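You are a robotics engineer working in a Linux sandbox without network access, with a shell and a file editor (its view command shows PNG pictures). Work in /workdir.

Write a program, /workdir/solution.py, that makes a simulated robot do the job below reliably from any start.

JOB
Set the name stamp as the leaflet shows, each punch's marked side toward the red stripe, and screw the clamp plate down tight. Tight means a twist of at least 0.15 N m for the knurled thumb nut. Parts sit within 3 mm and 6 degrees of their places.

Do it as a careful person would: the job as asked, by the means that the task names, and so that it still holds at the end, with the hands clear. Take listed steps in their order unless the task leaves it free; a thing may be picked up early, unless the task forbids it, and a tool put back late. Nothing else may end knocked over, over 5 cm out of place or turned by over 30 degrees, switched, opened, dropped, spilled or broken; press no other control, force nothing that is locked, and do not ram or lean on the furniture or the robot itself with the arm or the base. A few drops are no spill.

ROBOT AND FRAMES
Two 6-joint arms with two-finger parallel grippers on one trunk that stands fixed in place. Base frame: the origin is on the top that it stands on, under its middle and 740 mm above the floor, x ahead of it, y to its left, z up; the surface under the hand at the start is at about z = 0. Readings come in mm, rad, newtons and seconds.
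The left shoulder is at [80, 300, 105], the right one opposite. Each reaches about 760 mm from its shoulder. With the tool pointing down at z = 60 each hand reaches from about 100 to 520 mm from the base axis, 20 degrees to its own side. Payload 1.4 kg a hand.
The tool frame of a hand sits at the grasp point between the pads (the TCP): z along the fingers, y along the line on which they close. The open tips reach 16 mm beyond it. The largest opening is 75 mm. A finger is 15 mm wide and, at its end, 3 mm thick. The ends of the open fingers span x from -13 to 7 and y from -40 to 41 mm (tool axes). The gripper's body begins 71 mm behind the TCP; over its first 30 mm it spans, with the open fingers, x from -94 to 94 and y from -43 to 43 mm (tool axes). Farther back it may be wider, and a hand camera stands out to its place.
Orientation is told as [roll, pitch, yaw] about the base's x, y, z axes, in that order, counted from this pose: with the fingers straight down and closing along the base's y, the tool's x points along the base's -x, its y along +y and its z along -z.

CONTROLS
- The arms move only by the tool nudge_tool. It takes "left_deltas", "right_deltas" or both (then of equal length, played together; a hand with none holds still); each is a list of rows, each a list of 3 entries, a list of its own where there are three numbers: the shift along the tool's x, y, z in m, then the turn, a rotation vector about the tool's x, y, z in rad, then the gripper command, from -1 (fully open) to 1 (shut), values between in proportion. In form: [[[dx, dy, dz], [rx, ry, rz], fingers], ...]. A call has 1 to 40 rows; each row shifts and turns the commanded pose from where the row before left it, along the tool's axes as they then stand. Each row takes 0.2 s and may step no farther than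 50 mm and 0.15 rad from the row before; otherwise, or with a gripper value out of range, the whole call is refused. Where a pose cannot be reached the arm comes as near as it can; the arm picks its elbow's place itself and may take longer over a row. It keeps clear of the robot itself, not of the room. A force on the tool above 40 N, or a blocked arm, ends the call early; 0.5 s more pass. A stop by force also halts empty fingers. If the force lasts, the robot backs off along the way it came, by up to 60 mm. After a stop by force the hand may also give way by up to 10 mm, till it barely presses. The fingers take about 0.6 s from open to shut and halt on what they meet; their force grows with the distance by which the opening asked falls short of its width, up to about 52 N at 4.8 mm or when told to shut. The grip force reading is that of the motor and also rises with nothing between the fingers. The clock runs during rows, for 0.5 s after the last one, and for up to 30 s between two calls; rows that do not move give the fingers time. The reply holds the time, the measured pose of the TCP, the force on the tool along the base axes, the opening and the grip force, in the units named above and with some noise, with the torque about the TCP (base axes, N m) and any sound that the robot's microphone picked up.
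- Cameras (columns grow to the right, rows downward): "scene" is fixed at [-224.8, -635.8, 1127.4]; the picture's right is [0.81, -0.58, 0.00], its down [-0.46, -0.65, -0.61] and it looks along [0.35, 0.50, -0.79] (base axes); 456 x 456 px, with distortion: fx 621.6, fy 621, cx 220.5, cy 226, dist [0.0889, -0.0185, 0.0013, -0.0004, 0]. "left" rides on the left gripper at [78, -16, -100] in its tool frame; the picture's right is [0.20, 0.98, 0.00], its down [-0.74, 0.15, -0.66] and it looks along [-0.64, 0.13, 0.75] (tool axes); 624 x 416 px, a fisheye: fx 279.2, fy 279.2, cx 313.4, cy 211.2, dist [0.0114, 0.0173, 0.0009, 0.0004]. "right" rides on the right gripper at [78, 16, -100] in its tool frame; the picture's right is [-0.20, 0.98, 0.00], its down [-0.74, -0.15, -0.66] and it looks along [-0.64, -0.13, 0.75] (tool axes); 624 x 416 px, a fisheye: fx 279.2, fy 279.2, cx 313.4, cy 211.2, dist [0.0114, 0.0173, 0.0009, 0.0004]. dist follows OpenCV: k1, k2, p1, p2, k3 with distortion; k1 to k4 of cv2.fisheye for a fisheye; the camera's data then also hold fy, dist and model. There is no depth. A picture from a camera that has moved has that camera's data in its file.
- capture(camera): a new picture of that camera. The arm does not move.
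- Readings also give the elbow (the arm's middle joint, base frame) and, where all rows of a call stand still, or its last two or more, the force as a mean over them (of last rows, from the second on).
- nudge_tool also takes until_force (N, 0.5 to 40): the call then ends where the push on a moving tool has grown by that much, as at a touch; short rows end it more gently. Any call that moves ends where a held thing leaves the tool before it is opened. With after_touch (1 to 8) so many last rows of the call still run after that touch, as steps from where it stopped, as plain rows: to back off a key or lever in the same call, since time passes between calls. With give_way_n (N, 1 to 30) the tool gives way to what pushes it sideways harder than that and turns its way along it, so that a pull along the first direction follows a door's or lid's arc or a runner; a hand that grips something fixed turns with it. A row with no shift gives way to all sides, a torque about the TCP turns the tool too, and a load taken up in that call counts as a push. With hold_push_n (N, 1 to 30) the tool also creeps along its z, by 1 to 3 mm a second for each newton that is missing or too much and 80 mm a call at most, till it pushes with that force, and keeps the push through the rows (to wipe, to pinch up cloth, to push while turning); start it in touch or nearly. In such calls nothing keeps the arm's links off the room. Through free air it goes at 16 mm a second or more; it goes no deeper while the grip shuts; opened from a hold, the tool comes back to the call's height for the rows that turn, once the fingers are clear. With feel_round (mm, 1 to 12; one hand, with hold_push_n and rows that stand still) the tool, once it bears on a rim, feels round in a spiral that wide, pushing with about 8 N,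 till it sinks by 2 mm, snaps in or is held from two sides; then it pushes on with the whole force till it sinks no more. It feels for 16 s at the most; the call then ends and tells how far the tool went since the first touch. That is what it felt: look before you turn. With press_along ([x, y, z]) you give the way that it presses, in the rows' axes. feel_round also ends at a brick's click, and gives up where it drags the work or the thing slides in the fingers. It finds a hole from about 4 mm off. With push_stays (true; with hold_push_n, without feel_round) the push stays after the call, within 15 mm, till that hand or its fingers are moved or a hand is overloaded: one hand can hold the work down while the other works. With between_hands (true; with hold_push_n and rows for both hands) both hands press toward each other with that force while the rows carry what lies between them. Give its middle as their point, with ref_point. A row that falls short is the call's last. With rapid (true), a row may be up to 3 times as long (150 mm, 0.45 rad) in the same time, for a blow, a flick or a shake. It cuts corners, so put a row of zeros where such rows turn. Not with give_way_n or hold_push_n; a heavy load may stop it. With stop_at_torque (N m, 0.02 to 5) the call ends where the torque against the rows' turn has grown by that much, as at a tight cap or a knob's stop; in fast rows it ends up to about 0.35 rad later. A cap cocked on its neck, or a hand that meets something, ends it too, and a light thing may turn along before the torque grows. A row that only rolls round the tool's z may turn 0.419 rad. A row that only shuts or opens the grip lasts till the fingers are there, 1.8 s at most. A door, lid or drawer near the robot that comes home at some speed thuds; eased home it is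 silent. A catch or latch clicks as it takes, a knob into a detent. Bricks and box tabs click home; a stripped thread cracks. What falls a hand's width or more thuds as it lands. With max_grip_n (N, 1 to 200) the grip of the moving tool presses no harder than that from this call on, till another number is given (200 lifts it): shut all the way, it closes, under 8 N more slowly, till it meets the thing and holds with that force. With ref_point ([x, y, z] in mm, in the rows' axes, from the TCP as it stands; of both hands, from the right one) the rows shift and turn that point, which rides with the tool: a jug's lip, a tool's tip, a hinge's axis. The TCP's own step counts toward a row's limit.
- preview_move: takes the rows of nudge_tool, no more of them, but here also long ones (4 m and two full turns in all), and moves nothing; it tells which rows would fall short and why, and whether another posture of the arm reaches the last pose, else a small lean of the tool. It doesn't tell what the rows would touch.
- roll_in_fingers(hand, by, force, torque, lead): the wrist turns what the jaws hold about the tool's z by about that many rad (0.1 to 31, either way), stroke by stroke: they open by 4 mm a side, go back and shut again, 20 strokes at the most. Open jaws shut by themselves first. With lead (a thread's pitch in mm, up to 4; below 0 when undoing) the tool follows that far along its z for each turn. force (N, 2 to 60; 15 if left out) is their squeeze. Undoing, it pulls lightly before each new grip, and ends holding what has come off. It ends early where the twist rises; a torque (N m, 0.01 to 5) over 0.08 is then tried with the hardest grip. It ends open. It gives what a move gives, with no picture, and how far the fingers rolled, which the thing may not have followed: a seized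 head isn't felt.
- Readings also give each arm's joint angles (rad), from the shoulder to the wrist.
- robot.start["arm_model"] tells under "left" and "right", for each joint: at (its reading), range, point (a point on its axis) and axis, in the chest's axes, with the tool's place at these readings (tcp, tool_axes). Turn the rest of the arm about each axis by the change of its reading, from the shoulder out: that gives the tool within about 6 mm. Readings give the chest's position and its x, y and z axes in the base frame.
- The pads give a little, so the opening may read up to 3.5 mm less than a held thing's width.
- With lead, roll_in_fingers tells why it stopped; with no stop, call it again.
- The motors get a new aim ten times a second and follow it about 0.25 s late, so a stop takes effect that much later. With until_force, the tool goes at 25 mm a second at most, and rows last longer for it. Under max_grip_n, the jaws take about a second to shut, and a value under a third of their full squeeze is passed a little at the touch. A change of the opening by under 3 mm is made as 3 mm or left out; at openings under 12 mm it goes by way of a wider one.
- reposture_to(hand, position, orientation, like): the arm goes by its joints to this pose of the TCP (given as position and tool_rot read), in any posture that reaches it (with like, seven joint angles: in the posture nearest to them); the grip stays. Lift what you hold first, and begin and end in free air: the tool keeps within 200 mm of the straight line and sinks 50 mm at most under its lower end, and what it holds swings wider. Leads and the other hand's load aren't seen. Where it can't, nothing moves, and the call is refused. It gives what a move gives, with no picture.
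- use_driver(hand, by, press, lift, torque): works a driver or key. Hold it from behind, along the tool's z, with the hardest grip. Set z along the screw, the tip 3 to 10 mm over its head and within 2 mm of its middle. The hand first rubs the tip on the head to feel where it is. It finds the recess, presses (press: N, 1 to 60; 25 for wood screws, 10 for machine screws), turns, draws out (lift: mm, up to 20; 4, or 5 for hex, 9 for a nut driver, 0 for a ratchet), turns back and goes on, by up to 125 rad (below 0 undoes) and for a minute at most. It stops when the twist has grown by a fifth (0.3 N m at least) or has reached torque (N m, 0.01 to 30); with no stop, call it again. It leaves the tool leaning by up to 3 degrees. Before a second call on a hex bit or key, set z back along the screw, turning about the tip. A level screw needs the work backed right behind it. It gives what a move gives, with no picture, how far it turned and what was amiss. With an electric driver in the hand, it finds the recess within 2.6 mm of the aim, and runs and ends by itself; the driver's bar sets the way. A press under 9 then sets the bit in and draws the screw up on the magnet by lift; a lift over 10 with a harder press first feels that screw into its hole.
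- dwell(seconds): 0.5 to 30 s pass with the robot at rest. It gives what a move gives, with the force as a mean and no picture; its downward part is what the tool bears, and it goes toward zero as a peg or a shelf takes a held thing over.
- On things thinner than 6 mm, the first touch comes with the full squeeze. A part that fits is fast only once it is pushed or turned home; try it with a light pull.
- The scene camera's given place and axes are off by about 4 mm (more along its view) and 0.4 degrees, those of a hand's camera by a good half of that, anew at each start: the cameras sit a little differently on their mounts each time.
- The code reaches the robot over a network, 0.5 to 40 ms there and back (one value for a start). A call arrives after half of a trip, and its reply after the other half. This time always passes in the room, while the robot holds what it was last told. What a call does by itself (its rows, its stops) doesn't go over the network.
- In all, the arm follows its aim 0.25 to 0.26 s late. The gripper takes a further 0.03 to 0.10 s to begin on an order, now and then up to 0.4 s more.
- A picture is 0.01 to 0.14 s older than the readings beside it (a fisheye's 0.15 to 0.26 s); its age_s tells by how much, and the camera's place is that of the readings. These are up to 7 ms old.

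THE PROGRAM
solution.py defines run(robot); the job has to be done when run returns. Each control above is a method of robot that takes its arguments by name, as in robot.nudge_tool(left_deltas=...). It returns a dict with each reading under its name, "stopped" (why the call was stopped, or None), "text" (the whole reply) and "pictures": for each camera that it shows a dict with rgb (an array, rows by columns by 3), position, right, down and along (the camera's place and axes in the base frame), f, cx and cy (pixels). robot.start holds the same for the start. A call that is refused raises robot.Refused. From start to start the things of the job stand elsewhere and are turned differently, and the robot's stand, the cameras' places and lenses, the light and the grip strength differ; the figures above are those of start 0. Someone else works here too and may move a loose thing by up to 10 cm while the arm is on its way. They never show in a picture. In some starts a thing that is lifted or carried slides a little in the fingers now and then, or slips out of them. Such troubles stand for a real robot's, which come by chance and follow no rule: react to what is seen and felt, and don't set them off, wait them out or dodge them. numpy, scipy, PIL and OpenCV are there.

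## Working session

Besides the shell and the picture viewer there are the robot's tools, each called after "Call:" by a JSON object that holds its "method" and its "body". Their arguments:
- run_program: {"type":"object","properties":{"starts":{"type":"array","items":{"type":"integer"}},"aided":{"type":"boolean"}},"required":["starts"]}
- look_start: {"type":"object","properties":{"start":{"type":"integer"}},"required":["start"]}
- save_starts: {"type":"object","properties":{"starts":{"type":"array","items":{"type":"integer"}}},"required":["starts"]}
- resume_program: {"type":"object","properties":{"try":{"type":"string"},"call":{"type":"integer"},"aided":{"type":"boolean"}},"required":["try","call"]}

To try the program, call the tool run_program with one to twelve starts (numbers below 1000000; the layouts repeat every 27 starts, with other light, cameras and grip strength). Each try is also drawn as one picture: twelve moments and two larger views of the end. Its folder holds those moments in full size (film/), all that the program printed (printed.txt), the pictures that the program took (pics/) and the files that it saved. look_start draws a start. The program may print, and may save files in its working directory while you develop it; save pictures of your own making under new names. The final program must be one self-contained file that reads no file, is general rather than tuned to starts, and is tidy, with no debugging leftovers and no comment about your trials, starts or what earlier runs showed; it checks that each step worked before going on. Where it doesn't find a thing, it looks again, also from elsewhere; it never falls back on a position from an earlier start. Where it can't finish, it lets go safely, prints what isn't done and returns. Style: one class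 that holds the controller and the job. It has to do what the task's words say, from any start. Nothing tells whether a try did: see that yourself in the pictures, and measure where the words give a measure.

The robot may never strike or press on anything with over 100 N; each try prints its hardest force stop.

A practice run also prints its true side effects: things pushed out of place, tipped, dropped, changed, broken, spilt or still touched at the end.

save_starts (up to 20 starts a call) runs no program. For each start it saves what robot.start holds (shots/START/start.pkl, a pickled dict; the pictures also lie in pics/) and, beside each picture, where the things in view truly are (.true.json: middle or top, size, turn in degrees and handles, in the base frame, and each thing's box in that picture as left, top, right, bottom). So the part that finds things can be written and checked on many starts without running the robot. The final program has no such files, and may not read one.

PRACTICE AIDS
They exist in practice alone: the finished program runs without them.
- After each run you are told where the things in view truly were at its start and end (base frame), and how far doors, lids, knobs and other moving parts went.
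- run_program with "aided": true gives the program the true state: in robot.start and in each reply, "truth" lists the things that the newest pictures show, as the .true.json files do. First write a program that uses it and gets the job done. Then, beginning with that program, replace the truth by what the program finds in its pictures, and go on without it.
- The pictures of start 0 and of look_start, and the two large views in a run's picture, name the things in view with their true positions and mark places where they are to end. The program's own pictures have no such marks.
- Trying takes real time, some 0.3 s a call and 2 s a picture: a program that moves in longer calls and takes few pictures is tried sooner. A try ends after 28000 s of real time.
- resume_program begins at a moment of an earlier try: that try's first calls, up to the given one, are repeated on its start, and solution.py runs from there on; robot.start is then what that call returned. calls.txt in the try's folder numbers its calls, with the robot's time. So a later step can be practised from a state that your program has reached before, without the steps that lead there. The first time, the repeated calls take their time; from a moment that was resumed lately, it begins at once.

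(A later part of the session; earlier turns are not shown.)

```bash
cd /workdir && wc -l src/*.py && cat src/a_head.py src/b_geometry.py
```

```text
  108 src/a_head.py
  237 src/b_geometry.py
  165 src/c_motion.py
  371 src/d_vision.py
  100 src/e_room.py
  220 src/f_search.py
  236 src/g_handle.py
  227 src/h_job.py
 1664 total
"""Sets the name stamp: the punches into the holder, the clamp plate on top, both nuts tight.

Lengths are in mm, angles in rad. Places are kept in the frame of the felt mat: its origin is on
the table under the mat's middle, x points away from the robot, y to the left and z up. The arms'
readings are too far off for this job, so every hand picture is matched to the edges of the mat,
the holder and the plate, and that match keeps a model of each arm calibrated.
"""
from contextlib import suppress
from functools import cache
from types import SimpleNamespace

import cv2
import numpy as np
from numpy.linalg import inv, norm
from scipy import ndimage
from scipy.spatial.transform import Rotation
from scipy.special import expit

X, Y, Z = np.eye(3)

# The job. Each line: the x of its row on the holder, and its letters from right to left.
LINES = ((15, "DIVRASHA"), (-15, "BRASS"))
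SEATS = [(row, index) for row, (_, letters) in enumerate(LINES) for index in range(len(letters))]
PITCH = 19.0
TIGHT = 0.15

# The station. Sizes come as half lengths in x and y.
MAT, MAT_TOP = (159.3, 369.2), 9.2
HOLDER, HOLDER_TOP, HOLDER_X = (31.2, 128.1), 27.5, 30.0
POCKET, POCKET_FLOOR = (9.15, 7.6), 15.5
STUD_Y, STUD_TOP = 112.0, 43.0
PLATE, PLATE_THICK, PLATE_X, REST_TOP = (28.22, 127.25), 6.0, -85.0, 19.4
SLOTS = ((15, (6.74, 75.15)), (-15, (6.74, 46.64)))
LEAFLET_HALF, LEAFLET_LEAN = 210.0, 0.53
NUT_RADIUS, NUT_HOLE, NUT_HIGH, THREAD, THREAD_START = 12.4, 3.6, 10.7, 1.25, 40.3

# A punch: the origin is under its foot and its marked side faces -y. Boxes: half x, half y, z, z.
FOOT, SHANK = (7.3, 8.8, 0.0, 11.0), (7.5, 5.8, 11.0, 30.0)
FACE_Z, MARK_Z, GRIP_Z = 31.25, 20.0, 22.5
STROKES = {
    "A": [[(-4, -4.1), (0, 4.2), (4, -4.1)], [(-2.5, -1.65), (2.5, -1.65)]],
    "B": [[(-4.1, .2), (2.5, .1), (3.5, 2.8), (1.6, 4.2), (-4.1, 4.2), (-4.1, -4.2), (2, -4.2),
           (4.2, -2.9), (3.2, .5)]],
    "D": [[(-4.1, -4.2), (-4.1, 4.2), (.85, 4.2), (4.1, 2.2), (4.1, -2.2), (.85, -4.2),
           (-4.1, -4.2)]],
    "E": [[(4.1, 4.2), (-4.1, 4.2), (-4.1, -4.2), (4.1, -4.2)], [(-4.1, 0), (2.1, 0)]],
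    "H": [[(-4.1, -4.2), (-4.1, 4.2)], [(4.1, -4.2), (4.1, 4.2)], [(-4.1, 0), (4.1, 0)]],
    "I": [[(0, -4.2), (0, 4.2)], [(-2.1, 4.2), (2.1, 4.2)], [(-2.1, -4.2), (2.1, -4.2)]],
    "K": [[(-4, -4.1), (-4, 4.1)], [(4, 4.1), (-3.9, -.9)], [(-1.2, .9), (4, -4.1)]],
    "L": [[(-4.1, 4.1), (-4.1, -4.2), (4, -4.2)]],
    "R": [[(-4.1, -4.1), (-4.1, 4.2), (2, 4.2), (4.2, 2.6), (3.1, -.1), (-4.1, -.5)],
          [(-.2, -.3), (3.9, -4.1)]],
    "S": [[(3.9, 3.1), (1.8, 4.3), (-2, 4.3), (-4.1, 2.8), (-3.6, .75), (3.6, -.75), (4.1, -2.8),
           (2, -4.3), (-1.8, -4.3), (-3.9, -3.1)]],
    "V": [[(-4, 4.2), (0, -4.1), (4, 4.2)]],
}
SYMMETRIC = "HIS"
# How well the edges of a thing have to match those of a picture.
OUTLINE_MATCH = {"punch": 0.33, "nut": 0.48}

# The channels that are made of each picture. PLAIN is low only for dark grey, as on the fingers.
LIGHT, GREEN, BLUE, PLAIN = range(4)

# An arm: the step to each joint and its axis, from the shoulder out, then the step to the TCP.
LINKS = ((0, 0, 105), (20, 0, 0), (0, 0, 264), (-60, 0, 245), (0, 0, 74.5), (0, 0, 0))
AXES = (Z, Y, Y, Y, X, Z)
TCP = np.array([44, 0, 165.8])
LOW = np.array([-2.58, -1.536, 0.035, -1.536, -1.536, -2.059])
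HIGH = np.array([2.58, 2.059, 3.054, 1.536, 1.536, 2.059])
STIFFNESS = np.array([80, 80, 80, 10, 10, 10])
DOWN = np.diag([-1.0, 1, -1, 1])
PARKED = np.array([0.35, 0.0, 1.55, 1.35, 0, 0])

# Spread of an arm's calibration: base twist, joint zeros, sag, slack, tool twist, local twist.
ARM_SPREAD = np.array([15, 15, 8, .02, .025, .03] + [.03] * 6 + [0, .01, .01, .015, .015, 0]
                      + [.002] * 6 + [3, 3, 3, .01, .01, .01] + [.4, .4, .4, .002, .002, .002])
ARM_SLACK = np.array([-.003, -.001, 0, -.002, -.003, -.004])
# How far a joint's aim has to lead it: friction, friction per load, offset, offset per load.
LEAD = np.array([[9, 0, 0, 0], [0, 19, 0, 2], [4, 14, 0, 2],
                 [14, 0, 0, 20], [14, 20, 0, 35], [14, 0, 0, 0]]) * 1e-3

# The hand in the tool frame, as cross-sections (z, x from, x to, y from, y to). A finger's y counts
# from its pad; the camera's is that of the left hand.
FINGER = ((16, -6, 7, 0, 2.5), (2, -18, 7.5, 0, 4.5), (-22, -38, 8.5, 0, 11), (-42, -60, 9.5, 0, 18),
          (-58, -94, 11, 0, 25), (-72, -94, 11, 0, 25))
PALM = ((-60, -94, 11, -47, 47), (-92, -94, 11, -47, 47))
WRIST = ((-92, -78, -10, -35, 35), (-205, -78, -10, -35, 35))
CAMERA = ((-93, 68, 96, -31, -1), (-105, 0, 96, -31, -1), (-135, -10, 85, -31, -1))
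# Balls around the left hand, by which the robot keeps it off its own body: middle and radius.
BALLS = np.array([(-43, 0, -85, 69), (83, -20, -124, 15), (-23, 0, -42, 62)])
# The edges that a finger shows its camera: from, to, the side that is not finger.
FINGER_EDGES = (((7, 2, 14), (7.5, 4, 2), Y), ((7.5, 3.9, -2), (9, 11.2, -30), Y),
                ((6, .8, 14.8), (6, 2, 14.8), X + Z), ((5, .6, 16), (-5, .6, 16), -Y),
                ((-9, .35, 12), (-36, 1.5, -20), -Y))

# The height map that keeps the hands off things: its half size, and how much its layers are grown.
RELIEF_SPAN = np.array([460, 720])
RELIEF_GROWTH = np.array([0, 2, 4, 7, 12])
# Hands and what they carry travel above this height, which nothing on the table reaches.
CEILING = 49.0

# How wide the fingers open for each kind of thing, and between which gaps they hold it.
OPENING = {"punch": 27.0, "nut": 39.0, "plate": 75.0}
HOLD = {"punch": (8.5, 19), "nut": (21, 28), "plate": (52, 59)}
# What it costs to put a thing down and grasp it anew, on the scale of StampSetter.effort.
REGRASP = 12.0
# How a punch is turned about the leading corner of its foot as it enters its pocket.
TILT = np.radians([10, -12, 0])


def pose(shift=(0, 0, 0), turn=(0, 0, 0)):
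    """Rigid transforms from shifts and rotation vectors; leading axes broadcast."""
    shift, turn = np.broadcast_arrays(np.array(shift, float), np.array(turn, float))
    out = np.zeros(shift.shape[:-1] + (4, 4))
    out[..., :3, :3] = Rotation.from_rotvec(turn.reshape(-1, 3).copy()).as_matrix().reshape(
        shift.shape + (3,))
    out[..., :3, 3] = shift
    out[..., 3, 3] = 1
    return out


def turned(axis, angle):
    return pose(turn=np.multiply.outer(angle, axis))


def twisted(six):
    return pose(six[..., :3], six[..., 3:])


def twist(m):
    """Shift and rotation vector of rigid transforms, the reverse of twisted."""
    turn = Rotation.from_matrix(m[..., :3, :3].reshape(-1, 3, 3)).as_rotvec()
    return np.concatenate([m[..., :3, 3], turn.reshape(m.shape[:-2] + (3,))], -1)


def moved(m, points):
    return np.asarray(points, float) @ np.swapaxes(m[..., :3, :3], -1, -2) + m[..., None, :3, 3]


def about(point, change):
    """A change of pose that is given about a point instead of the origin."""
    return pose(point) @ change @ pose(-point)


def heading(m):
    return np.arctan2(m[..., 1, 0], m[..., 0, 0])


def grid(*axes):
    """All combinations of the given values, one a row."""
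    return np.stack(np.meshgrid(*axes, indexing="ij"), -1).reshape(-1, len(axes)).astype(float)


def box(place, half_x, half_y, bottom, top):
    """A box as the pose of its middle and its half lengths."""
    return place @ pose((0, 0, (bottom + top) / 2)), np.array([half_x, half_y, (top - bottom) / 2])


def corners(solid):
    return moved(solid[0], grid((-1, 1), (-1, 1), (-1, 1)) * solid[1])


def skin(sections, step):
    """Points on the surface through a row of cross-sections, one array for each stretch."""
    stretches = []
    for a, b in zip(sections, sections[1:]):
        points = []
        for z, x0, x1, y0, y1 in np.linspace(a, b, int(abs(b[0] - a[0]) / step) + 2):
            xs, ys = (np.linspace(p, q, int((q - p) / step) + 2) for p, q in ((x0, x1), (y0, y1)))
            points += [grid(xs, (y0, y1), z), grid((x0, x1), ys[1:-1], z)]
        stretches.append(np.vstack(points))
    return stretches


def chain(q):
    """The frames of an arm's joints and of its tool, from the foot of the arm."""
    frames = [np.eye(4)]
    for i, (link, axis) in enumerate(zip(LINKS, AXES)):
        frames.append(frames[-1] @ pose(link, np.multiply.outer(q[..., i], axis)))
    return frames[1:] + [frames[-1] @ pose(TCP)]


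def joints_for(tool):
    """The joint angles, elbow up, for tool poses; NaN where they are out of reach."""
    wrist = tool[..., :3, 3] - tool[..., :3, :3] @ TCP - LINKS[0]
    swing = np.arctan2(wrist[..., 1], wrist[..., 0])
    r = turned(Z, -swing) @ tool
    pitch = np.arctan2(r[..., 0, 2], r[..., 2, 2]) % (2 * np.pi)
    out = np.hypot(wrist[..., 0], wrist[..., 1]) - LINKS[1][0] - LINKS[4][2] * np.sin(pitch)
    up = wrist[..., 2] - LINKS[4][2] * np.cos(pitch)
    upper, fore = norm(LINKS[2]), norm(LINKS[3])
    cosine = (out ** 2 + up ** 2 - upper ** 2 - fore ** 2) / (2 * upper * fore)
    bend = np.arccos(np.where(abs(cosine) < 1, cosine, np.nan))
    shoulder = np.arctan2(out, up) - np.arctan2(fore * np.sin(bend), upper + fore * np.cos(bend))
    elbow = bend - np.arctan2(LINKS[3][0], LINKS[3][2])
    return np.stack([swing, shoulder, elbow, pitch - shoulder - elbow,
                     -np.arcsin(r[..., 1, 2]), np.arctan2(r[..., 1, 0], r[..., 1, 1])], -1)


def torques(q, point, force):
    """The torque about each joint, in N m, of a force at a point of the tool."""
    frames = chain(q)
    at = moved(frames[-1], [point])[..., 0, :]
    return np.stack([np.cross(f[..., :3, :3] @ axis, at - f[..., :3, 3]) @ force
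                     for f, axis in zip(frames, AXES)], -1) / 1000


def load(q):
    """The lever of the hand's weight about each joint, in units of 300 mm."""
    return torques(q, (-44, 0, -110), Z) / 0.3


def eased(count):
    """Fractions of a way for so many rows, slow at both ends."""
    return (1 - np.cos(np.linspace(0, np.pi, max(int(count), 1) + 1)[1:])) / 2


def camera_pose(picture):
    axes = np.column_stack([picture["right"], picture["down"], picture["along"]])
    return pose(picture["position"], Rotation.from_matrix(axes).as_rotvec())


def pixels(lens, points):
    """Columns and rows of points that are given in the camera's axes."""
    x, y, z = np.moveaxis(points, -1, 0)
    k = lens["dist"]
    if lens["model"] == "fisheye":
        radius = np.hypot(x, y) + 1e-9
        angle = np.minimum(np.arctan2(radius, z), 1.8)
        scale = angle * np.polyval([k[3], k[2], k[1], k[0], 1], angle ** 2) / radius
    else:
        scale = np.polyval([k[4], k[1], k[0], 1], (x * x + y * y) / z ** 2) / z
    return np.stack([lens["f"] * x * scale + lens["cx"], lens["fy"] * y * scale + lens["cy"]], -1)


def project(view, points):
    return pixels(view.lens, (points - view.pose[:3, 3]) @ view.pose[:3, :3])


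def sample(image, where, outside=0.0):
    """An image's values at columns and rows."""
    return ndimage.map_coordinates(image, [where[..., 1], where[..., 0]], order=1, cval=outside)


def edge(start, end, side, channel, step=4.0, fine=False):
    """Points along an edge as rows: place, direction, the side on which the channel is higher,
    the channel, and whether the edge is too near to others for a wide search."""
    length = norm(np.subtract(end, start))
    points = np.linspace(start, end, max(3, int(length / step)))
    rest = np.r_[np.subtract(end, start) / length, side, channel, fine]
    return np.hstack([points, np.tile(rest, (len(points), 1))])


def rectangle(middle, half, inward, channel, trim, **options):
    """The edges of a level rectangle; inward is 1 where the channel is higher inside, else -1."""
    return np.vstack([edge(middle + out * far - along * (long - trim),
                           middle + out * far + along * (long - trim),
                           -inward * out, channel, **options)
                      for axis, along, far, long in ((X, Y, *half), (Y, X, *half[::-1]))
                      for out in (axis, -axis)])


def stroke_image(letter, points, blur):
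    """How white a punch's mirrored letter is at points of its face."""
    a, b = (np.array([p for line in STROKES[letter] for p in line[part]]) * (-1, 1)
            for part in (slice(None, -1), slice(1, None)))
    offset = points[..., None, :2] - a
    along = np.clip((offset * (b - a)).sum(-1) / ((b - a) ** 2).sum(-1), 0, 1)
    return expit((1 - norm(offset - along[..., None] * (b - a), axis=-1).min(-1)) / blur)


def best_place(points, image, patches, angles):
    """Where a pattern of weighted rectangles (weight, x, y, half x, half y) best fits a top view."""
    cell = points[1, 0, 0] - points[0, 0, 0]
    reach = int(max(np.hypot(abs(x) + a, abs(y) + b) for _, x, y, a, b in patches) / cell)
    steps = cell * np.arange(-reach, reach + 1)
    scores = []
    for angle in angles:
        local = moved(turned(Z, -angle), grid(steps, steps, 0))
        pattern = sum(weight * (abs(local[:, 0] - x) < a) * (abs(local[:, 1] - y) < b)
                      for weight, x, y, a, b in patches).reshape(len(steps), -1)
        scores.append(cv2.filter2D(image.astype(np.float32), -1, pattern / abs(pattern).sum(),
                                   borderType=cv2.BORDER_CONSTANT))
    turn, *at = np.unravel_index(np.argmax(scores), np.shape(scores))
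    return pose(points[tuple(at)], angles[turn] * Z)


def plane(xs, ys, z):
    return grid(xs, ys, z).reshape(len(xs), len(ys), 3)


def hand_poses(points, yaws, leans, back=0.0):
    """Tool poses that point at given places from above. A lean tips the hand to its camera's side."""
    return (pose(points, np.multiply.outer(yaws, Z)) @ DOWN @ turned(Y, -np.radians(leans))
            @ pose(np.multiply.outer(back, -Z)))


@cache
def creases(kind):
    """Points along the edges of a punch or a nut, as rows of four vectors: the place, the stretch
    of edge that it stands for, and the normals of the faces that show it."""
    if kind == "nut":
        rims = [(radius * X + z * Z, radius / 10 * Y, up, side) for z, up in ((0, -Z), (NUT_HIGH, Z))
                for radius, side in ((NUT_RADIUS, X), (NUT_HOLE, up))]
        return moved(turned(Z, np.radians(np.arange(0, 360, 12))), np.vstack(rims)).reshape(-1, 4, 3)
    rows = []
    for place, half in (box(np.eye(4), *part) for part in (FOOT, SHANK)):
        for along, first, second in ((X, Y, Z), (Y, X, Z), (Z, X, Y)):
            for a, b, step in grid((-1, 1), (-1, 1), (-0.7, -0.25, 0.25, 0.7)):
                point = place[:3, 3] + (a * first + b * second + step * along) * half
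                waist = abs(point[2] - FOOT[3]) < 0.1 and along is not Z
                rows.append((point, 0.3 * along * half, a * first, a * first if waist else b * second))
    return np.array(rows)


def body(kind):
    """Points along the edges of a punch or a nut, the corners included."""
    places, stretches = creases(kind)[:, :2].swapaxes(0, 1)
    return np.vstack([places - stretches, places + stretches])


def resting(kind, tilts):
    """Poses of a thing that touches the ground with its middle over the origin, for given tilts
    in degrees about x and y."""
    turns = pose(turn=np.radians(np.c_[tilts, np.zeros(len(tilts))]))
    points = moved(turns, body(kind))
    return pose(-np.c_[points[..., :2].mean(1), points[..., 2].min(1)]) @ turns


def grasps_of(kind):
    """The ways to grasp a thing: tool poses in its frame, with their leans and their drawbacks.
    A grasp that is skew or off its usual height is odd: it only gets a thing out of a corner."""
    quarters = np.pi / 2 * np.arange(4)
    height, options = {
        "plate": (5, (quarters[1::2], (15, 20, 25), 0, 0, 0)),
        "nut": (8, (np.radians(np.arange(0, 360, 10)), range(-70, 71, 10), (0, 3), 0, 0)),
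        "punch": (GRIP_Z, (quarters, np.r_[-135:-60:7.5, -60:60:5, 60:136:7.5], (0, 3, 6),
                           (0, -9, -17), (0, -0.28, 0.28)))}[kind]
    yaws, leans, backs, lows, skews = grid(*options).T
    # A punch is held a little aside, so that the fingers pass its neighbour in the holder.
    aside = -3.0 * (kind == "punch") * (abs(np.cos(yaws)) > 0.5) * (abs(leans) < 35)
    points = np.outer(height + lows, Z) + np.outer(aside, X)
    return SimpleNamespace(
        poses=hand_poses(points, yaws, leans, backs + 10) @ turned(Z, skews), leans=leans,
        drawbacks=backs / 2 + 3 * (lows != 0) + 4 * (skews != 0), odd=(lows != 0) | (skews != 0))
```

```bash
cd /workdir && cat src/c_motion.py
```

```text
class StampSetter:
    """The controller of both arms, and the job."""

    def __init__(self, robot):
        self.robot = robot
        self.arms = [self.new_arm("left", 1), self.new_arm("right", -1)]
        self.base = np.eye(4)
        self.holder = pose((HOLDER_X, 0, 0))
        self.plate = self.new_thing("plate", pose((PLATE_X, 0, REST_TOP)))
        self.plate_is_landmark = True
        self.patterns = self.letter_patterns()
        self.leaflet = SimpleNamespace(pose=pose((MAT[0] + 10, 0, 0), LEAFLET_LEAN * Y), half=500)
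        self.grasps = {kind: grasps_of(kind) for kind in OPENING}
        self.things, self.views, self.reads, self.lost = [], [], [], []
        self.random = np.random.default_rng(0)

    def new_thing(self, kind, place):
        """A punch's letter is None till it is read; sided tells that its marked side is known."""
        return SimpleNamespace(kind=kind, pose=place, letter=None, match=0.0, sided=False,
                               seat=None, grasp=None, tries=0)

    # The arms' models

    def new_arm(self, name, side):
        start = self.robot.start
        arm = SimpleNamespace(
            name=name, side=side, foot=pose((60, 300 * side, 0)), way=np.zeros(6), held=None,
            model=np.r_[np.zeros(18), ARM_SLACK, np.zeros(12)], doubt=np.diag(ARM_SPREAD ** 2),
            lead=LEAD.copy(), lead_doubt=np.tile(np.eye(4) * 3e-3 ** 2, (6, 1, 1)),
            push=np.zeros(6), opening=75.0, astray=True, parked=False, outlooks=None,
            looks=0, barred=[])
        self.read(arm, start)
        arm.aim = arm.last_look = arm.q
        arm.camera = inv(arm.foot @ chain(arm.q)[-1]) @ camera_pose(start["pictures"][name])
        return arm

    def read(self, arm, reply):
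        turn = Rotation.from_euler("xyz", reply[arm.name + "_tool_rot"]).as_rotvec()
        arm.q = joints_for(inv(arm.foot) @ pose(reply[arm.name + "_position"], turn) @ DOWN)
        arm.gap = reply[arm.name + "_finger_gap"]
        arm.reply = reply

    def joint_errors(self, model, q, way):
        """By how much the links truly stand beyond the motors' readings."""
        return model[..., 6:12] + model[..., 12:18] * load(q) + model[..., 18:24] * way

    def mounts(self, arm, model):
        """The true pose of an arm's foot, and the offset of its tool."""
        return (self.base @ arm.foot @ twisted(model[..., :6]),
                twisted(model[..., 24:30] + model[..., 30:]))

    def links(self, arm):
        return arm.q + self.joint_errors(arm.model, arm.q, arm.way)

    def tool(self, arm, links=None, model=None):
        """The true pose of the tool, as it stands or at the given link angles."""
        model = arm.model if model is None else model
        if links is None:
            links = arm.q + self.joint_errors(model, arm.q, arm.way)
        foot, offset = self.mounts(arm, model)
        return foot @ chain(links)[-1] @ offset

    def links_for(self, arm, tool, margin=0.05):
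        """The link angles for true tool poses; NaN where a joint would be near its limit."""
        foot, offset = self.mounts(arm, arm.model)
        links = joints_for(inv(foot) @ tool @ inv(offset))
        q = links - arm.model[6:12]
        return np.where(((q > LOW + margin) & (q < HIGH - margin)).all(-1)[..., None], links, np.nan)

    def lead_terms(self, q, way):
        weight = load(q)
        return np.stack([way, way * abs(weight), np.ones_like(weight), weight], -1)

    def learn_lead(self, arm, joints):
        """Learns from how far the given joints came to rest behind their aims."""
        terms = self.lead_terms(arm.q, arm.way)
        for j in np.flatnonzero(joints):
            doubt = arm.lead_doubt[j] + np.diag([1e-3, 0, 1.5e-3, 0]) ** 2
            gain = doubt @ terms[j] / (terms[j] @ doubt @ terms[j] + 2e-3 ** 2)
            arm.lead[j] += gain * np.clip(arm.aim[j] - arm.q[j] - terms[j] @ arm.lead[j], -.02, .02)
            arm.lead_doubt[j] = doubt - np.outer(gain, terms[j] @ doubt)

    # Motion

    def rows(self, arm, aims):
        """Joint aims as the argument of a move."""
        tools = chain(np.vstack([arm.aim, aims]))[-1]
        return {arm.name + "_deltas": [
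            [(step[:3] / 1000).tolist(), step[3:].tolist(), 1 - arm.opening / 37.5]
            for step in twist(inv(tools[:-1]) @ tools[1:])]}

    def send(self, arm, aims, **options):
        """Plays joint aims as rows. Tells whether they all ran."""
        tools = chain(np.vstack([arm.aim, aims]))[-1]
        steps = twist(inv(tools[:-1]) @ tools[1:])
        splits = np.maximum(norm(steps[:, :3], axis=1) / 45, norm(steps[:, 3:], axis=1) / 0.14)
        splits /= 3 if options.get("rapid") else 1
        aims = np.vstack([np.linspace(a, b, int(n) + 2)[1:]
                          for a, b, n in zip(np.vstack([arm.aim, aims]), aims, splits)])
        for part in np.split(aims, range(40, len(aims), 40)):
            reply = self.robot.nudge_tool(**self.rows(arm, part), **options)
            self.read(arm, reply)
            arm.aim, arm.parked = part[-1], False
            if reply["stopped"] or any("out of reach" in key for key in reply):
                arm.aim, arm.push, arm.astray = arm.q, np.zeros(6), True
                return False
        return True

    def drive(self, arm, path, free=True, push=(0, 0, 0), **options):
        """Takes the links along a path. Each joint's aim leads it by its friction, and by what
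        it takes to push with the given force. A move that touches something is not free."""
        path = np.atleast_2d(path)
        if np.isnan(path).any():
            raise RuntimeError("a pose is out of reach")
        at, aim, aims, driven = self.links(arm), arm.aim - arm.push, [], np.zeros(6, bool)
        for links in path:
            going = abs(links - at) > 8e-4
            arm.way = np.where(going, np.sign(links - at), arm.way)
            q = links - self.joint_errors(arm.model, links - arm.model[6:12], arm.way)
            aim = np.where(going, q + (self.lead_terms(q, arm.way) * arm.lead).sum(-1), aim)
            at, driven = np.where(going, links, at), driven | going
            aims.append(aim)
        aims, push = np.array(aims + aims[-1:]), torques(path[-1], 25 * Z, push) / STIFFNESS
        aims += np.linspace(arm.push, push, len(aims))
        arm.push = push
        if not self.send(arm, np.clip(aims, LOW + 0.005, HIGH - 0.005), **options):
            raise RuntimeError(arm.reply["stopped"] or f"the {arm.name} arm fell short")
        if free:
            self.learn_lead(arm, driven)

    def straight(self, start, goal, step):
        """Tool poses from one to another, about so many mm apart."""
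        way = twist(inv(start) @ goal)
        count = max(norm(way[:3]), 150 * norm(way[3:])) / step + 1
        return start @ twisted(np.multiply.outer(eased(count), way))

    def glide(self, arm, *goals, step=4.0, free=True, **options):
        """Moves the tool in straight lines through the given poses."""
        stops = [self.tool(arm), *goals]
        tools = np.vstack([self.straight(a, b, step) for a, b in zip(stops, stops[1:])])
        self.drive(arm, self.links_for(arm, tools, margin=0), free, **options)

    def settle(self, arm, goal, within, lever=30.0):
        """Corrects the tool's pose till it is that near to the goal, also at so long a lever."""
        for _ in range(5):
            off = twist(about(-goal[:3, 3], self.tool(arm) @ inv(goal)))
            if norm(off * (1, 1, 0.5, 20, 20, lever)) < within:
                break
            self.drive(arm, self.links_for(arm, goal, margin=0))

    def resync(self, arm):
        """In free air, makes the robot's commanded pose the one that is kept here."""
        tool, (swing, shoulder, elbow, pitch, side, roll) = arm.foot @ chain(arm.aim)[-1], arm.aim
        like = [-arm.side * swing, shoulder, 0, elbow, pitch, np.pi / 2 - arm.side * side,
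                -arm.side * roll]
        self.read(arm, self.robot.reposture_to(
            hand=arm.name, position=tool[:3, 3].tolist(), like=[float(v) for v in like],
            orientation=Rotation.from_matrix((tool @ DOWN)[:3, :3]).as_euler("xyz").tolist()))
        arm.astray = False

    def grip(self, arm, opening):
        arm.opening = float(np.clip(opening, 0, 75))
        self.send(arm, [arm.aim] * 2)
```

```bash
cd /workdir && cat src/d_vision.py
```

```text
    # What stands where

    def ground(self, points):
        return np.where((abs(points[..., :2]) < np.add(MAT, 1)).all(-1), MAT_TOP, 0.0)

    def pocket(self, row, index):
        """The pose of a punch that sits in a pocket."""
        x, letters = LINES[row]
        y = (index - (len(letters) - 1) / 2) * PITCH
        return self.holder @ pose((x, y, POCKET_FLOOR), -np.pi / 2 * Z)

    def boxes_of(self, thing, place=None):
        place = thing.pose if place is None else place
        if thing.kind == "punch":
            return [box(place, *FOOT), box(place, *SHANK[:3], 31)]
        if thing.kind == "plate":
            return [box(place, *PLATE, 0, PLATE_THICK)]
        return [box(place @ turned(Z, angle), NUT_RADIUS, 0.6 * NUT_RADIUS, 0, NUT_HIGH)
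                for angle in np.pi / 3 * np.arange(3)]

    def trunk(self):
        """Boxes around the robot's mast and the feet of its arms."""
        solids = [box(self.base, 52, 52, 0, 90), box(self.base, 32, 32, 0, 600)]
        for arm in self.arms:
            foot = self.base @ arm.foot
            solids += [box(foot, 38, 102, 0, 5), box(foot, 45, 45, 0, 150)]
        return solids

    def solids(self, but=()):
        """Boxes around all that stands on the mat and the table."""
        solids = self.trunk()
        for side in (1, -1):
            solids += [box(self.holder @ pose((0, side * STUD_Y, 0)), 4, 4, 28, STUD_TOP),
                       box(pose((PLATE_X, side * 90, 0)), 42, 7, 0, REST_TOP)]
        if not any(self.holder is other for other in but):
            solids.append(box(self.holder, *HOLDER, 0, HOLDER_TOP))
        for thing in [self.plate, *self.things]:
            if not any(thing is other for other in but):
                solids += self.boxes_of(thing)
        return solids

    def hidden(self, view, points, solids, grown=0.0):
        """Which points lie behind or in one of the solids, seen from the camera."""
        eye, hit = view.pose[:3, 3], np.zeros(len(points), bool)
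        rays = (points - eye).astype(np.float32)
        for place, half in solids:
            start = (eye - place[:3, 3]) @ place[:3, :3]
            along = place[:3, :3].T.astype(np.float32) @ rays.T + 1e-6
            a, b = ((side * (half + grown) - start)[:, None].astype(np.float32) / along
                    for side in (-1, 1))
            enter, leave = np.minimum(a, b).max(0), np.maximum(a, b).min(0)
            hit |= (enter < leave) & (enter < 0.995) & (leave > 0)
        return hit

    # Pictures

    def hand_points(self, arm, gap, step):
        """Points on the hand in the tool frame, one array for each convex piece."""
        pieces = [(piece + gap / 2 * Y) * (1, side, 1)
                  for piece in skin(FINGER, step) for side in (1, -1)]
        return pieces + skin(PALM, 2 * step) + skin(WRIST, 2 * step)

    def new_view(self, picture, place, arm=None):
        """A picture made ready for measuring, with the hand's own pixels masked."""
        rgb = cv2.GaussianBlur(picture["rgb"].astype(np.float32), (0, 0), 0.6)
        hand = np.zeros(rgb.shape[:2], np.uint8)
        if arm:
            for piece in self.hand_points(arm, arm.gap, 6):
                outline = pixels(picture, moved(inv(arm.camera), piece)).round().astype(np.int32)
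                cv2.fillConvexPoly(hand, cv2.convexHull(outline), 1)
            grey = np.median(rgb[ndimage.binary_erosion(hand, iterations=8)], axis=0) + 5
            rgb *= grey.mean() / grey
        red, green, blue = rgb.transpose(2, 0, 1)
        light, top = (red + blue) / 2, np.maximum(np.maximum(red, green), blue)
        colour = (np.maximum(red, green) - np.minimum(red, blue)) / (top + 20)
        lit = cv2.erode((cv2.blur(top, (5, 5)) > 6).astype(np.float32), np.ones((9, 9)))
        clear = lit * (1 - cv2.dilate(hand, np.ones((3, 3))))
        return SimpleNamespace(
            lens=picture, pose=place, lit=lit, clear=clear,
            margin=ndimage.distance_transform_edt(np.pad(clear, 1))[1:-1, 1:-1],
            channels=np.array([light, 200 * (green - red) / (green + red + 20),
                               200 * (blue - green) / (blue + green + 20),
                               200 * colour + np.maximum(light - 85, 0) / 1.5]))

    def framed(self, view, cameras, points):
        """Whether things at the points lie wholly in a view like this one, from camera poses."""
        local = moved(inv(cameras), points)
        return sample(view.margin, pixels(view.lens, local)) * norm(local, axis=-1) > 17 * view.lens["f"]

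    def find_edges(self, view, edges, change, reach):
        """Searches across each edge point, so many pixels to both sides, for the steepest rise.
        Gives the pixels, the search directions, which points are in view and which were found."""
        at, ahead, aside = (project(view, moved(change, edges[:, :3] + step / 2))
                            for step in (0, edges[:, 3:6], edges[:, 6:9]))
        across = (ahead - at)[:, ::-1] * (1, -1)
        across *= (np.sign(((aside - at) * across).sum(1)) / (norm(across, axis=1) + 1e-9))[:, None]
        steps = np.arange(-reach - 1, reach + 1.1, 0.5)
        line = at[:, None] + steps[:, None] * across[:, None]
        where = np.broadcast_arrays(edges[:, 9:10], line[..., 1], line[..., 0])
        profile = ndimage.map_coordinates(view.channels, where, order=1, mode="nearest")
        rise = 2 * ndimage.gaussian_filter1d(profile, 1.5, order=1) * sample(view.clear, line)
        peak = rise[:, 2:-2].argmax(1) + 2
        before, best, after = (rise[np.arange(len(peak)), peak + i] for i in (-1, 0, 1))
        offset = steps[peak] + np.clip((after - before) / (2 * best - before - after + 1e-6), -2, 2) / 4
        seen = sample(view.clear, at) > 0.99
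        found = seen & (best > 5) & (best >= before) & (best >= after)
        return at + offset[:, None] * across, across, seen, found

    def align(self, view, edges, pivot, doubt, reaches, six=np.zeros(6)):
        """Fits edges to a picture by a twist about the pivot, whose covariance is the doubt."""
        to_pivot, nudges = inv(pivot), np.vstack([np.zeros(6), 1e-4 * np.eye(6)])
        for reach in reaches:
            change = pivot @ twisted(six) @ to_pivot
            target, across, seen, found = self.find_edges(view, edges, change, reach)
            found &= (edges[:, 10] == 0) | (reach <= 3)
            for width in np.maximum(0.5, reach / np.array([2, 3, 5])):
                at = project(view, moved(pivot @ twisted(six + nudges) @ to_pivot, edges[:, :3]))
                off = ((at - target) * across).sum(-1)
                slope = (off[1:] - off[0]) / 1e-4
                weighted = slope * found / (1 + (off[0] / width) ** 2) / max(1, reach / 3) ** 2
                left = doubt @ inv(np.eye(6) + weighted @ slope.T @ doubt)
                six = left @ weighted @ (six @ slope - off[0])
        good = found & (abs(off[0]) < 1.2)
        return SimpleNamespace(six=six, doubt=left, change=pivot @ twisted(six) @ to_pivot,
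                               seen=seen, good=good, share=good.sum() / max(seen.sum(), 10))

    def placed(self, edges, place):
        turn = place[:3, :3].T
        return np.hstack([moved(place, edges[:, :3]), edges[:, 3:6] @ turn, edges[:, 6:9] @ turn,
                          edges[:, 9:]])

    def mat_edges(self, view):
        edges = rectangle(MAT_TOP * Z, MAT, 1, GREEN, 4, step=8)
        edges[((view.pose[:3, 3] - edges[:, :3]) * edges[:, 6:9]).sum(1) < 0, 2] = 0
        return edges

    def holder_edges(self, view):
        """The holder's outline, and those rims of empty pockets whose wall faces the camera."""
        taken = [thing.seat for thing in self.things]
        edges = [self.placed(rectangle(HOLDER_TOP * Z, HOLDER, 1, LIGHT, 2), self.holder)]
        for seat in (seat for seat in SEATS if seat not in taken):
            rim = rectangle((HOLDER_TOP - POCKET_FLOOR) * Z, POCKET[::-1], -1, LIGHT, 2.5, fine=True)
            rim = self.placed(rim, self.pocket(*seat))
            sight = rim[:, :3] - view.pose[:3, 3]
            edges.append(rim[(sight * rim[:, 6:9]).sum(1) > (sight ** 2).sum(1) / 700])
        return np.vstack(edges)

    def plate_edges(self, place):
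        edges = [rectangle(x * X + PLATE_THICK * Z, half, -1, LIGHT, 2, fine=True)
                 for x, half in SLOTS] + [rectangle(PLATE_THICK * Z, PLATE, 1, LIGHT, 5)]
        return self.placed(np.vstack(edges), place)

    def in_sight(self, view, edges):
        inside = sample(view.lit, project(view, edges[:, :3])) > 0
        return edges[inside][~self.hidden(view, edges[inside, :3] + Z, self.solids())]

    def register(self, arm, view):
        """Finds the camera's true pose from the station's edges and calibrates the arm by it."""
        keep = np.exp(-abs(arm.q - arm.last_look).max() / 0.3)
        fade = np.r_[np.ones(30), np.full(6, keep)]
        arm.model, arm.last_look = arm.model * fade, arm.q
        arm.doubt = arm.doubt * np.outer(fade, fade) + np.diag(ARM_SPREAD ** 2 * (1.0001 - fade ** 2))
        models = arm.model + np.vstack([np.zeros(36), 1e-4 * np.eye(36)])
        cameras = self.tool(arm, model=models) @ arm.camera
        view.pose = cameras[0]
        slope = twist(inv(cameras[1:]) @ view.pose).T / 1e-4
        doubt = slope @ arm.doubt @ slope.T
        fixed = self.in_sight(view, np.vstack([self.mat_edges(view), self.holder_edges(view)]))
        edges = fixed
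        if self.plate_is_landmark:
            edges = np.vstack([fixed, self.in_sight(view, self.plate_edges(self.plate.pose))])
        fit = self.align(view, edges, view.pose, doubt, (7, 3, 2))
        wider = arm.doubt + np.diag(ARM_SPREAD ** 2) / 30
        wide = slope @ wider @ slope.T
        for guess in self.random.multivariate_normal(np.zeros(6), wide, 6 if arm.looks > 2 else 16):
            if fit.share > 0.85 or fit.seen.sum() < 30:
                break
            other = self.align(view, edges, view.pose, wide, (30, 20, 14, 7, 3, 2), guess)
            if other.share > fit.share + 0.1:
                fit, doubt, arm.doubt = other, wide, wider
        good, seen = (np.add.reduceat(np.r_[part, 0], [0, len(fixed)]) for part in (fit.good, fit.seen))
        if good[0] > 0.75 * seen[0] > 40 and good[1] < 0.3 * seen[1] and seen[1] > 60:
            self.plate_is_landmark, self.plate.seat = False, None
            return self.register(arm, view)
        view.sure = fit.share > (0.6 if arm.looks else 0.8) and fit.good.sum() > 25
        view.fit = fit  # DBG
        if view.sure:
            gain = arm.doubt @ slope.T @ inv(doubt)
            arm.doubt -= gain @ (doubt - fit.doubt) @ gain.T
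            seen_from = inv(fit.change) @ view.pose
            for _ in range(2):
                arm.model += gain @ twist(inv(seen_from) @ self.tool(arm) @ arm.camera)
            view.pose, arm.looks = seen_from, arm.looks + 1

    def look(self, arm):
        picture = self.robot.capture(camera=arm.name)["pictures"][arm.name]
        view = self.new_view(picture, None, arm)
        if arm.held:
            arm.held.pose = self.tool(arm) @ arm.held.grasp
        self.register(arm, view)
        if arm.held:
            arm.held.pose = self.tool(arm) @ arm.held.grasp
        return view

    def mount_camera(self, arm):
        """Finds where the camera sits on the hand, from the open fingers in the first picture."""
        view = self.new_view(self.robot.start["pictures"][arm.name], arm.camera, arm)
        arm.window, view.clear = view, view.lit
        edges = np.vstack([edge(*((np.array([a, b]) + arm.gap / 2 * Y) * (1, side, 1)),
                                out * (1, side, 1), PLAIN, step=2)
                           for a, b, out in FINGER_EDGES for side in (1, -1)])
        fit = self.align(view, edges, np.eye(4), np.diag([5.0, 4, 6, 0, 0, 0]), (10, 5, 2))
        if fit.share > 0.45:
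            arm.camera = inv(fit.change) @ arm.camera

    # Letters

    def letter_patterns(self):
        """Each letter at each turn as seen on a small disc, and the part that its face covers."""
        disc = grid(np.arange(-7, 7.1, 0.7), np.arange(-7, 7.1, 0.7), 0)
        disc = disc[norm(disc, axis=1) < 7.4]
        angles = np.radians(np.arange(0, 360, 6))
        local = moved(turned(Z, -angles), disc)
        face = np.tile((abs(local[..., :2]) < (6.8, 5.7)).all(-1), (len(STROKES), 1))
        face = face / face.sum(1, keepdims=True)
        ink = np.vstack([stroke_image(letter, local, 0.45) for letter in STROKES])
        ink -= (ink * face).sum(1, keepdims=True)
        ink *= face / np.sqrt((ink ** 2 * face).sum(1, keepdims=True))
        return SimpleNamespace(disc=disc, angles=angles, face=face.T, ink=ink.T)

    def guess_letter(self, view, middle):
        """The letter and the pose of the upright punch whose face best matches near a point."""
        patterns, middles = self.patterns, middle + grid(range(-2, 3), range(-2, 3), 0)
        patches = sample(view.channels[LIGHT], project(view, middles[:, None] + patterns.disc))
        spread = np.sqrt(abs(patches ** 2 @ patterns.face - (patches @ patterns.face) ** 2))
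        match = (patches @ patterns.ink / (spread + 2)).reshape(len(middles), len(STROKES), -1)
        at, letter, angle = np.unravel_index(match.argmax(), match.shape)
        place = pose(middles[at] - FACE_Z * Z, patterns.angles[angle] * Z)
        return list(STROKES)[letter], place, match.max()

    def fit_letter(self, view, letter, place):
        """Shifts and turns a punch in the plane of its face till its letter matches the picture.
        Gives the pose and the correlation."""
        points = grid(np.arange(-6.5, 6.6, 0.5), np.arange(-5.5, 5.6, 0.5), FACE_Z)
        ink = stroke_image(letter, points, 0.2 + norm(view.pose[:3, 3] - place[:3, 3]) / 900)
        nudges = twisted(np.vstack([np.zeros(6), np.diag([.2, .2, 0, 0, 0, .04])[[0, 1, 5]]]))
        for _ in range(6):
            at = project(view, moved(place @ nudges, points))
            shown = sample(view.clear, at[0]) > 0.99
            if shown.mean() < 0.35:
                return place, 0.0
            light = sample(view.channels[LIGHT], at[:, shown])
            terms = np.column_stack([*(light[0] - light[1:]), ink[shown], np.ones(shown.sum())])
            step = np.clip(np.linalg.lstsq(terms, light[0], rcond=None)[0][:3], -4, 4)
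            place = place @ pose((.2 * step[0], .2 * step[1], 0), .04 * step[2] * Z)
        return place, np.corrcoef(light[0] + 1e-3 * ink[shown], ink[shown])[0, 1]

    def read_letter(self, view, middle):
        letter, place, match = self.guess_letter(view, middle)
        if match > 0.55:
            letter, place, _ = self.guess_letter(view, place[:3, 3] + FACE_Z * Z)
            place, match = self.fit_letter(view, letter, place)
        return letter, place, match

    def letters_in(self, view):
        """The upright punches that a picture shows from above: letter, pose and correlation."""
        eye, height = view.pose[:3, 3], MAT_TOP + FACE_Z
        span = min(1.4 * (eye[2] - height), 240)
        xs, ys = (np.arange(max(c - span, -half - 70), min(c + span, half + 70))
                  for c, half in zip(eye, MAT))
        points = plane(xs, ys, height)
        at = project(view, points)
        light = sample(view.channels[LIGHT], at).astype(np.float32)
        around = cv2.morphologyEx(light, cv2.MORPH_OPEN, np.ones((6, 6)))
        white = cv2.blur((light - around) / (around + 40), (10, 10))
        white = cv2.GaussianBlur(white, (0, 0), 2) * sample(view.clear, at)
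        peaks = (white == cv2.dilate(white, np.ones((13, 13)))) & (white > 0.15)
        middles = points[peaks][np.argsort(-white[peaks])]
        metal = [box(self.holder, *HOLDER, 0, HOLDER_TOP), *self.boxes_of(self.plate)]
        found = []
        for middle in middles[~self.hidden(view, middles - 12 * Z, metal, 1)][:24]:
            middle = eye + (middle - eye) * (self.ground(middle) + FACE_Z - eye[2]) / (height - eye[2])
            letter, place, match = self.read_letter(view, middle)
            if match > 0.86 and all(norm(place[:3, 3] - other[1][:3, 3]) > 8 for other in found):
                found.append((letter, place, match))
        return found

    def side_contrast(self, view, punch, place, side):
        """How uneven a broad side of an upright punch looks; None where it isn't seen well."""
        points = moved(place, grid(range(-4, 5), side * SHANK[1], MARK_Z + np.arange(-3, 4)))
        sight, at = view.pose[:3, 3] - points[0], project(view, points)
        if (norm(sight) > 280 or side * sight @ place[:3, 1] < 0.45 * norm(sight)
                or sample(view.clear, at).min() < 0.99
                or self.hidden(view, points[::2], self.solids(but=[punch]), 1.5).any()):
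            return None
        light = sample(view.channels[LIGHT], at)
        return light.std() / (light.mean() + 10)

    # Outlines

    def likeness(self, view, kind):
        """For each pixel, 1 where it has the colour of a punch's or a nut's top and -1 where it
        hasn't; 0 where the hand or something known may be seen."""
        known = np.zeros(view.clear.shape, np.uint8)
        for place, half in self.solids():
            long = np.eye(3)[half.argmax()]
            cuts = np.linspace(-half.max(), half.max(), int(half.max() / 25) + 2)
            for a, b in zip(cuts, cuts[1:]):
                piece = place @ pose((a + b) / 2 * long), half * (1 - long) + (b - a) / 2 * long + 1.5
                outline = project(view, corners(piece))
                if np.ptp(outline, axis=0).max() < 400:
                    cv2.fillConvexPoly(known, cv2.convexHull(outline.round().astype(np.int32)), 1)
        shown = view.clear * (1 - known)
        blue = view.channels[BLUE] - np.percentile(view.channels[BLUE][view.clear > 0], 30)
        like = blue - 18 if kind == "punch" else np.maximum(-8 - blue, view.channels[LIGHT] - 200)
        like = np.where(shown > 0, np.clip(like / 3, -1, 1), -1).astype(np.float32)
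        return shown * cv2.morphologyEx(like, cv2.MORPH_CLOSE, np.ones((9, 9)))

    def edge_field(self, view):
        """A picture's edges as complex numbers: their strength, and twice their direction."""
        light = np.log(cv2.GaussianBlur(view.lens["rgb"].astype(np.float32), (0, 0), 0.8) + 20)
        field = ((cv2.Sobel(light, -1, 0, 1) - 1j * cv2.Sobel(light, -1, 1, 0)) ** 2).sum(-1)
        strength = np.sqrt(abs(field)).astype(np.float32) + 1e-6
        return field / strength / (cv2.dilate(strength, np.ones((5, 5))) + 0.15) * view.clear

    def fit_outline(self, views, kind, places, spread=(3, 3, 0, 0, 0, 0.15)):
        """Moves each of some poses till the thing's edges lie on those of the pictures. Gives the
        better ones of these poses, the best first, and how well they match."""
        rows, fields = creases(kind), [self.edge_field(view) for view in views]
        for scale in (1, 1, 0.7, 0.5, 0.35, 0.25, 0.2, 0.15, 0.1):
            steps = self.random.normal(size=(len(places), max(12, 150 // len(places)), 6))
            steps[:, 0] = 0
            middles = moved(places, rows[:, 0]).mean(1, keepdims=True)
            tried = about(middles, twisted(steps * scale * spread)) @ places[:, None]
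            scores, total = 0, 0
            for view, field in zip(views, fields):
                sight = moved(inv(places), view.pose[None, :3, 3]) - rows[:, 0]
                facing = (sight[:, :, None] * rows[:, 2:]).sum(-1).max(-1) > 0.1 * norm(sight, axis=-1)
                start, end = (project(view, moved(places, rows[:, 0] + part * rows[:, 1])) for part in (0, 1))
                along = ((end - start) @ (1, 1j) + 1e-6)[:, None]
                weights = facing[:, None] * abs(along)
                weights /= weights.sum(-1, keepdims=True)
                at = project(view, moved(tried, rows[:, 0]))
                field = ndimage.gaussian_filter(field, max(3 * scale - 0.9, 0))
                scores += (weights * sample(field, at) * (abs(along) / along) ** 2).real.sum(-1)
                total += np.maximum((weights * sample(view.clear, at)).sum(-1), 0.8)
            scores /= total
            order = np.argsort(-scores.max(1))[:max(8, int(len(places) * (1 if scale > 0.6 else 0.5)))]
            places, matches = tried[order, scores[order].argmax(1)], scores[order].max(1)
        return places, matches

    def fit_plate(self, view, place, spread=(2, 2, 0, 0, 0, .02)):
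        fit = self.align(view, self.plate_edges(place), place, np.diag(np.square(spread)), (9, 3, 2))
        return fit.change @ place, fit.share

    def measure(self, view, thing):
        """Where a picture shows a thing, near to its noted pose; None if it isn't there."""
        if thing.kind == "plate":
            place, match = self.fit_plate(view, thing.pose)
            enough = 0.65
        elif thing.letter:
            starts = pose(grid((-3, 0, 3), (-3, 0, 3), 0)) @ thing.pose
            place, match = max((self.fit_letter(view, thing.letter, start) for start in starts),
                               key=lambda fit: fit[1])
            enough = 0.8
        else:
            places, matches = self.fit_outline([view], thing.kind, np.tile(thing.pose, (16, 1, 1)))
            place, match, enough = places[0], matches[0], OUTLINE_MATCH[thing.kind]
        self.say("   measure", thing.kind, thing.letter, twist(inv(thing.pose) @ place) * [1, 1, 1, 57, 57, 57], round(match, 2))  # DBG
        return place if match > enough else None
```

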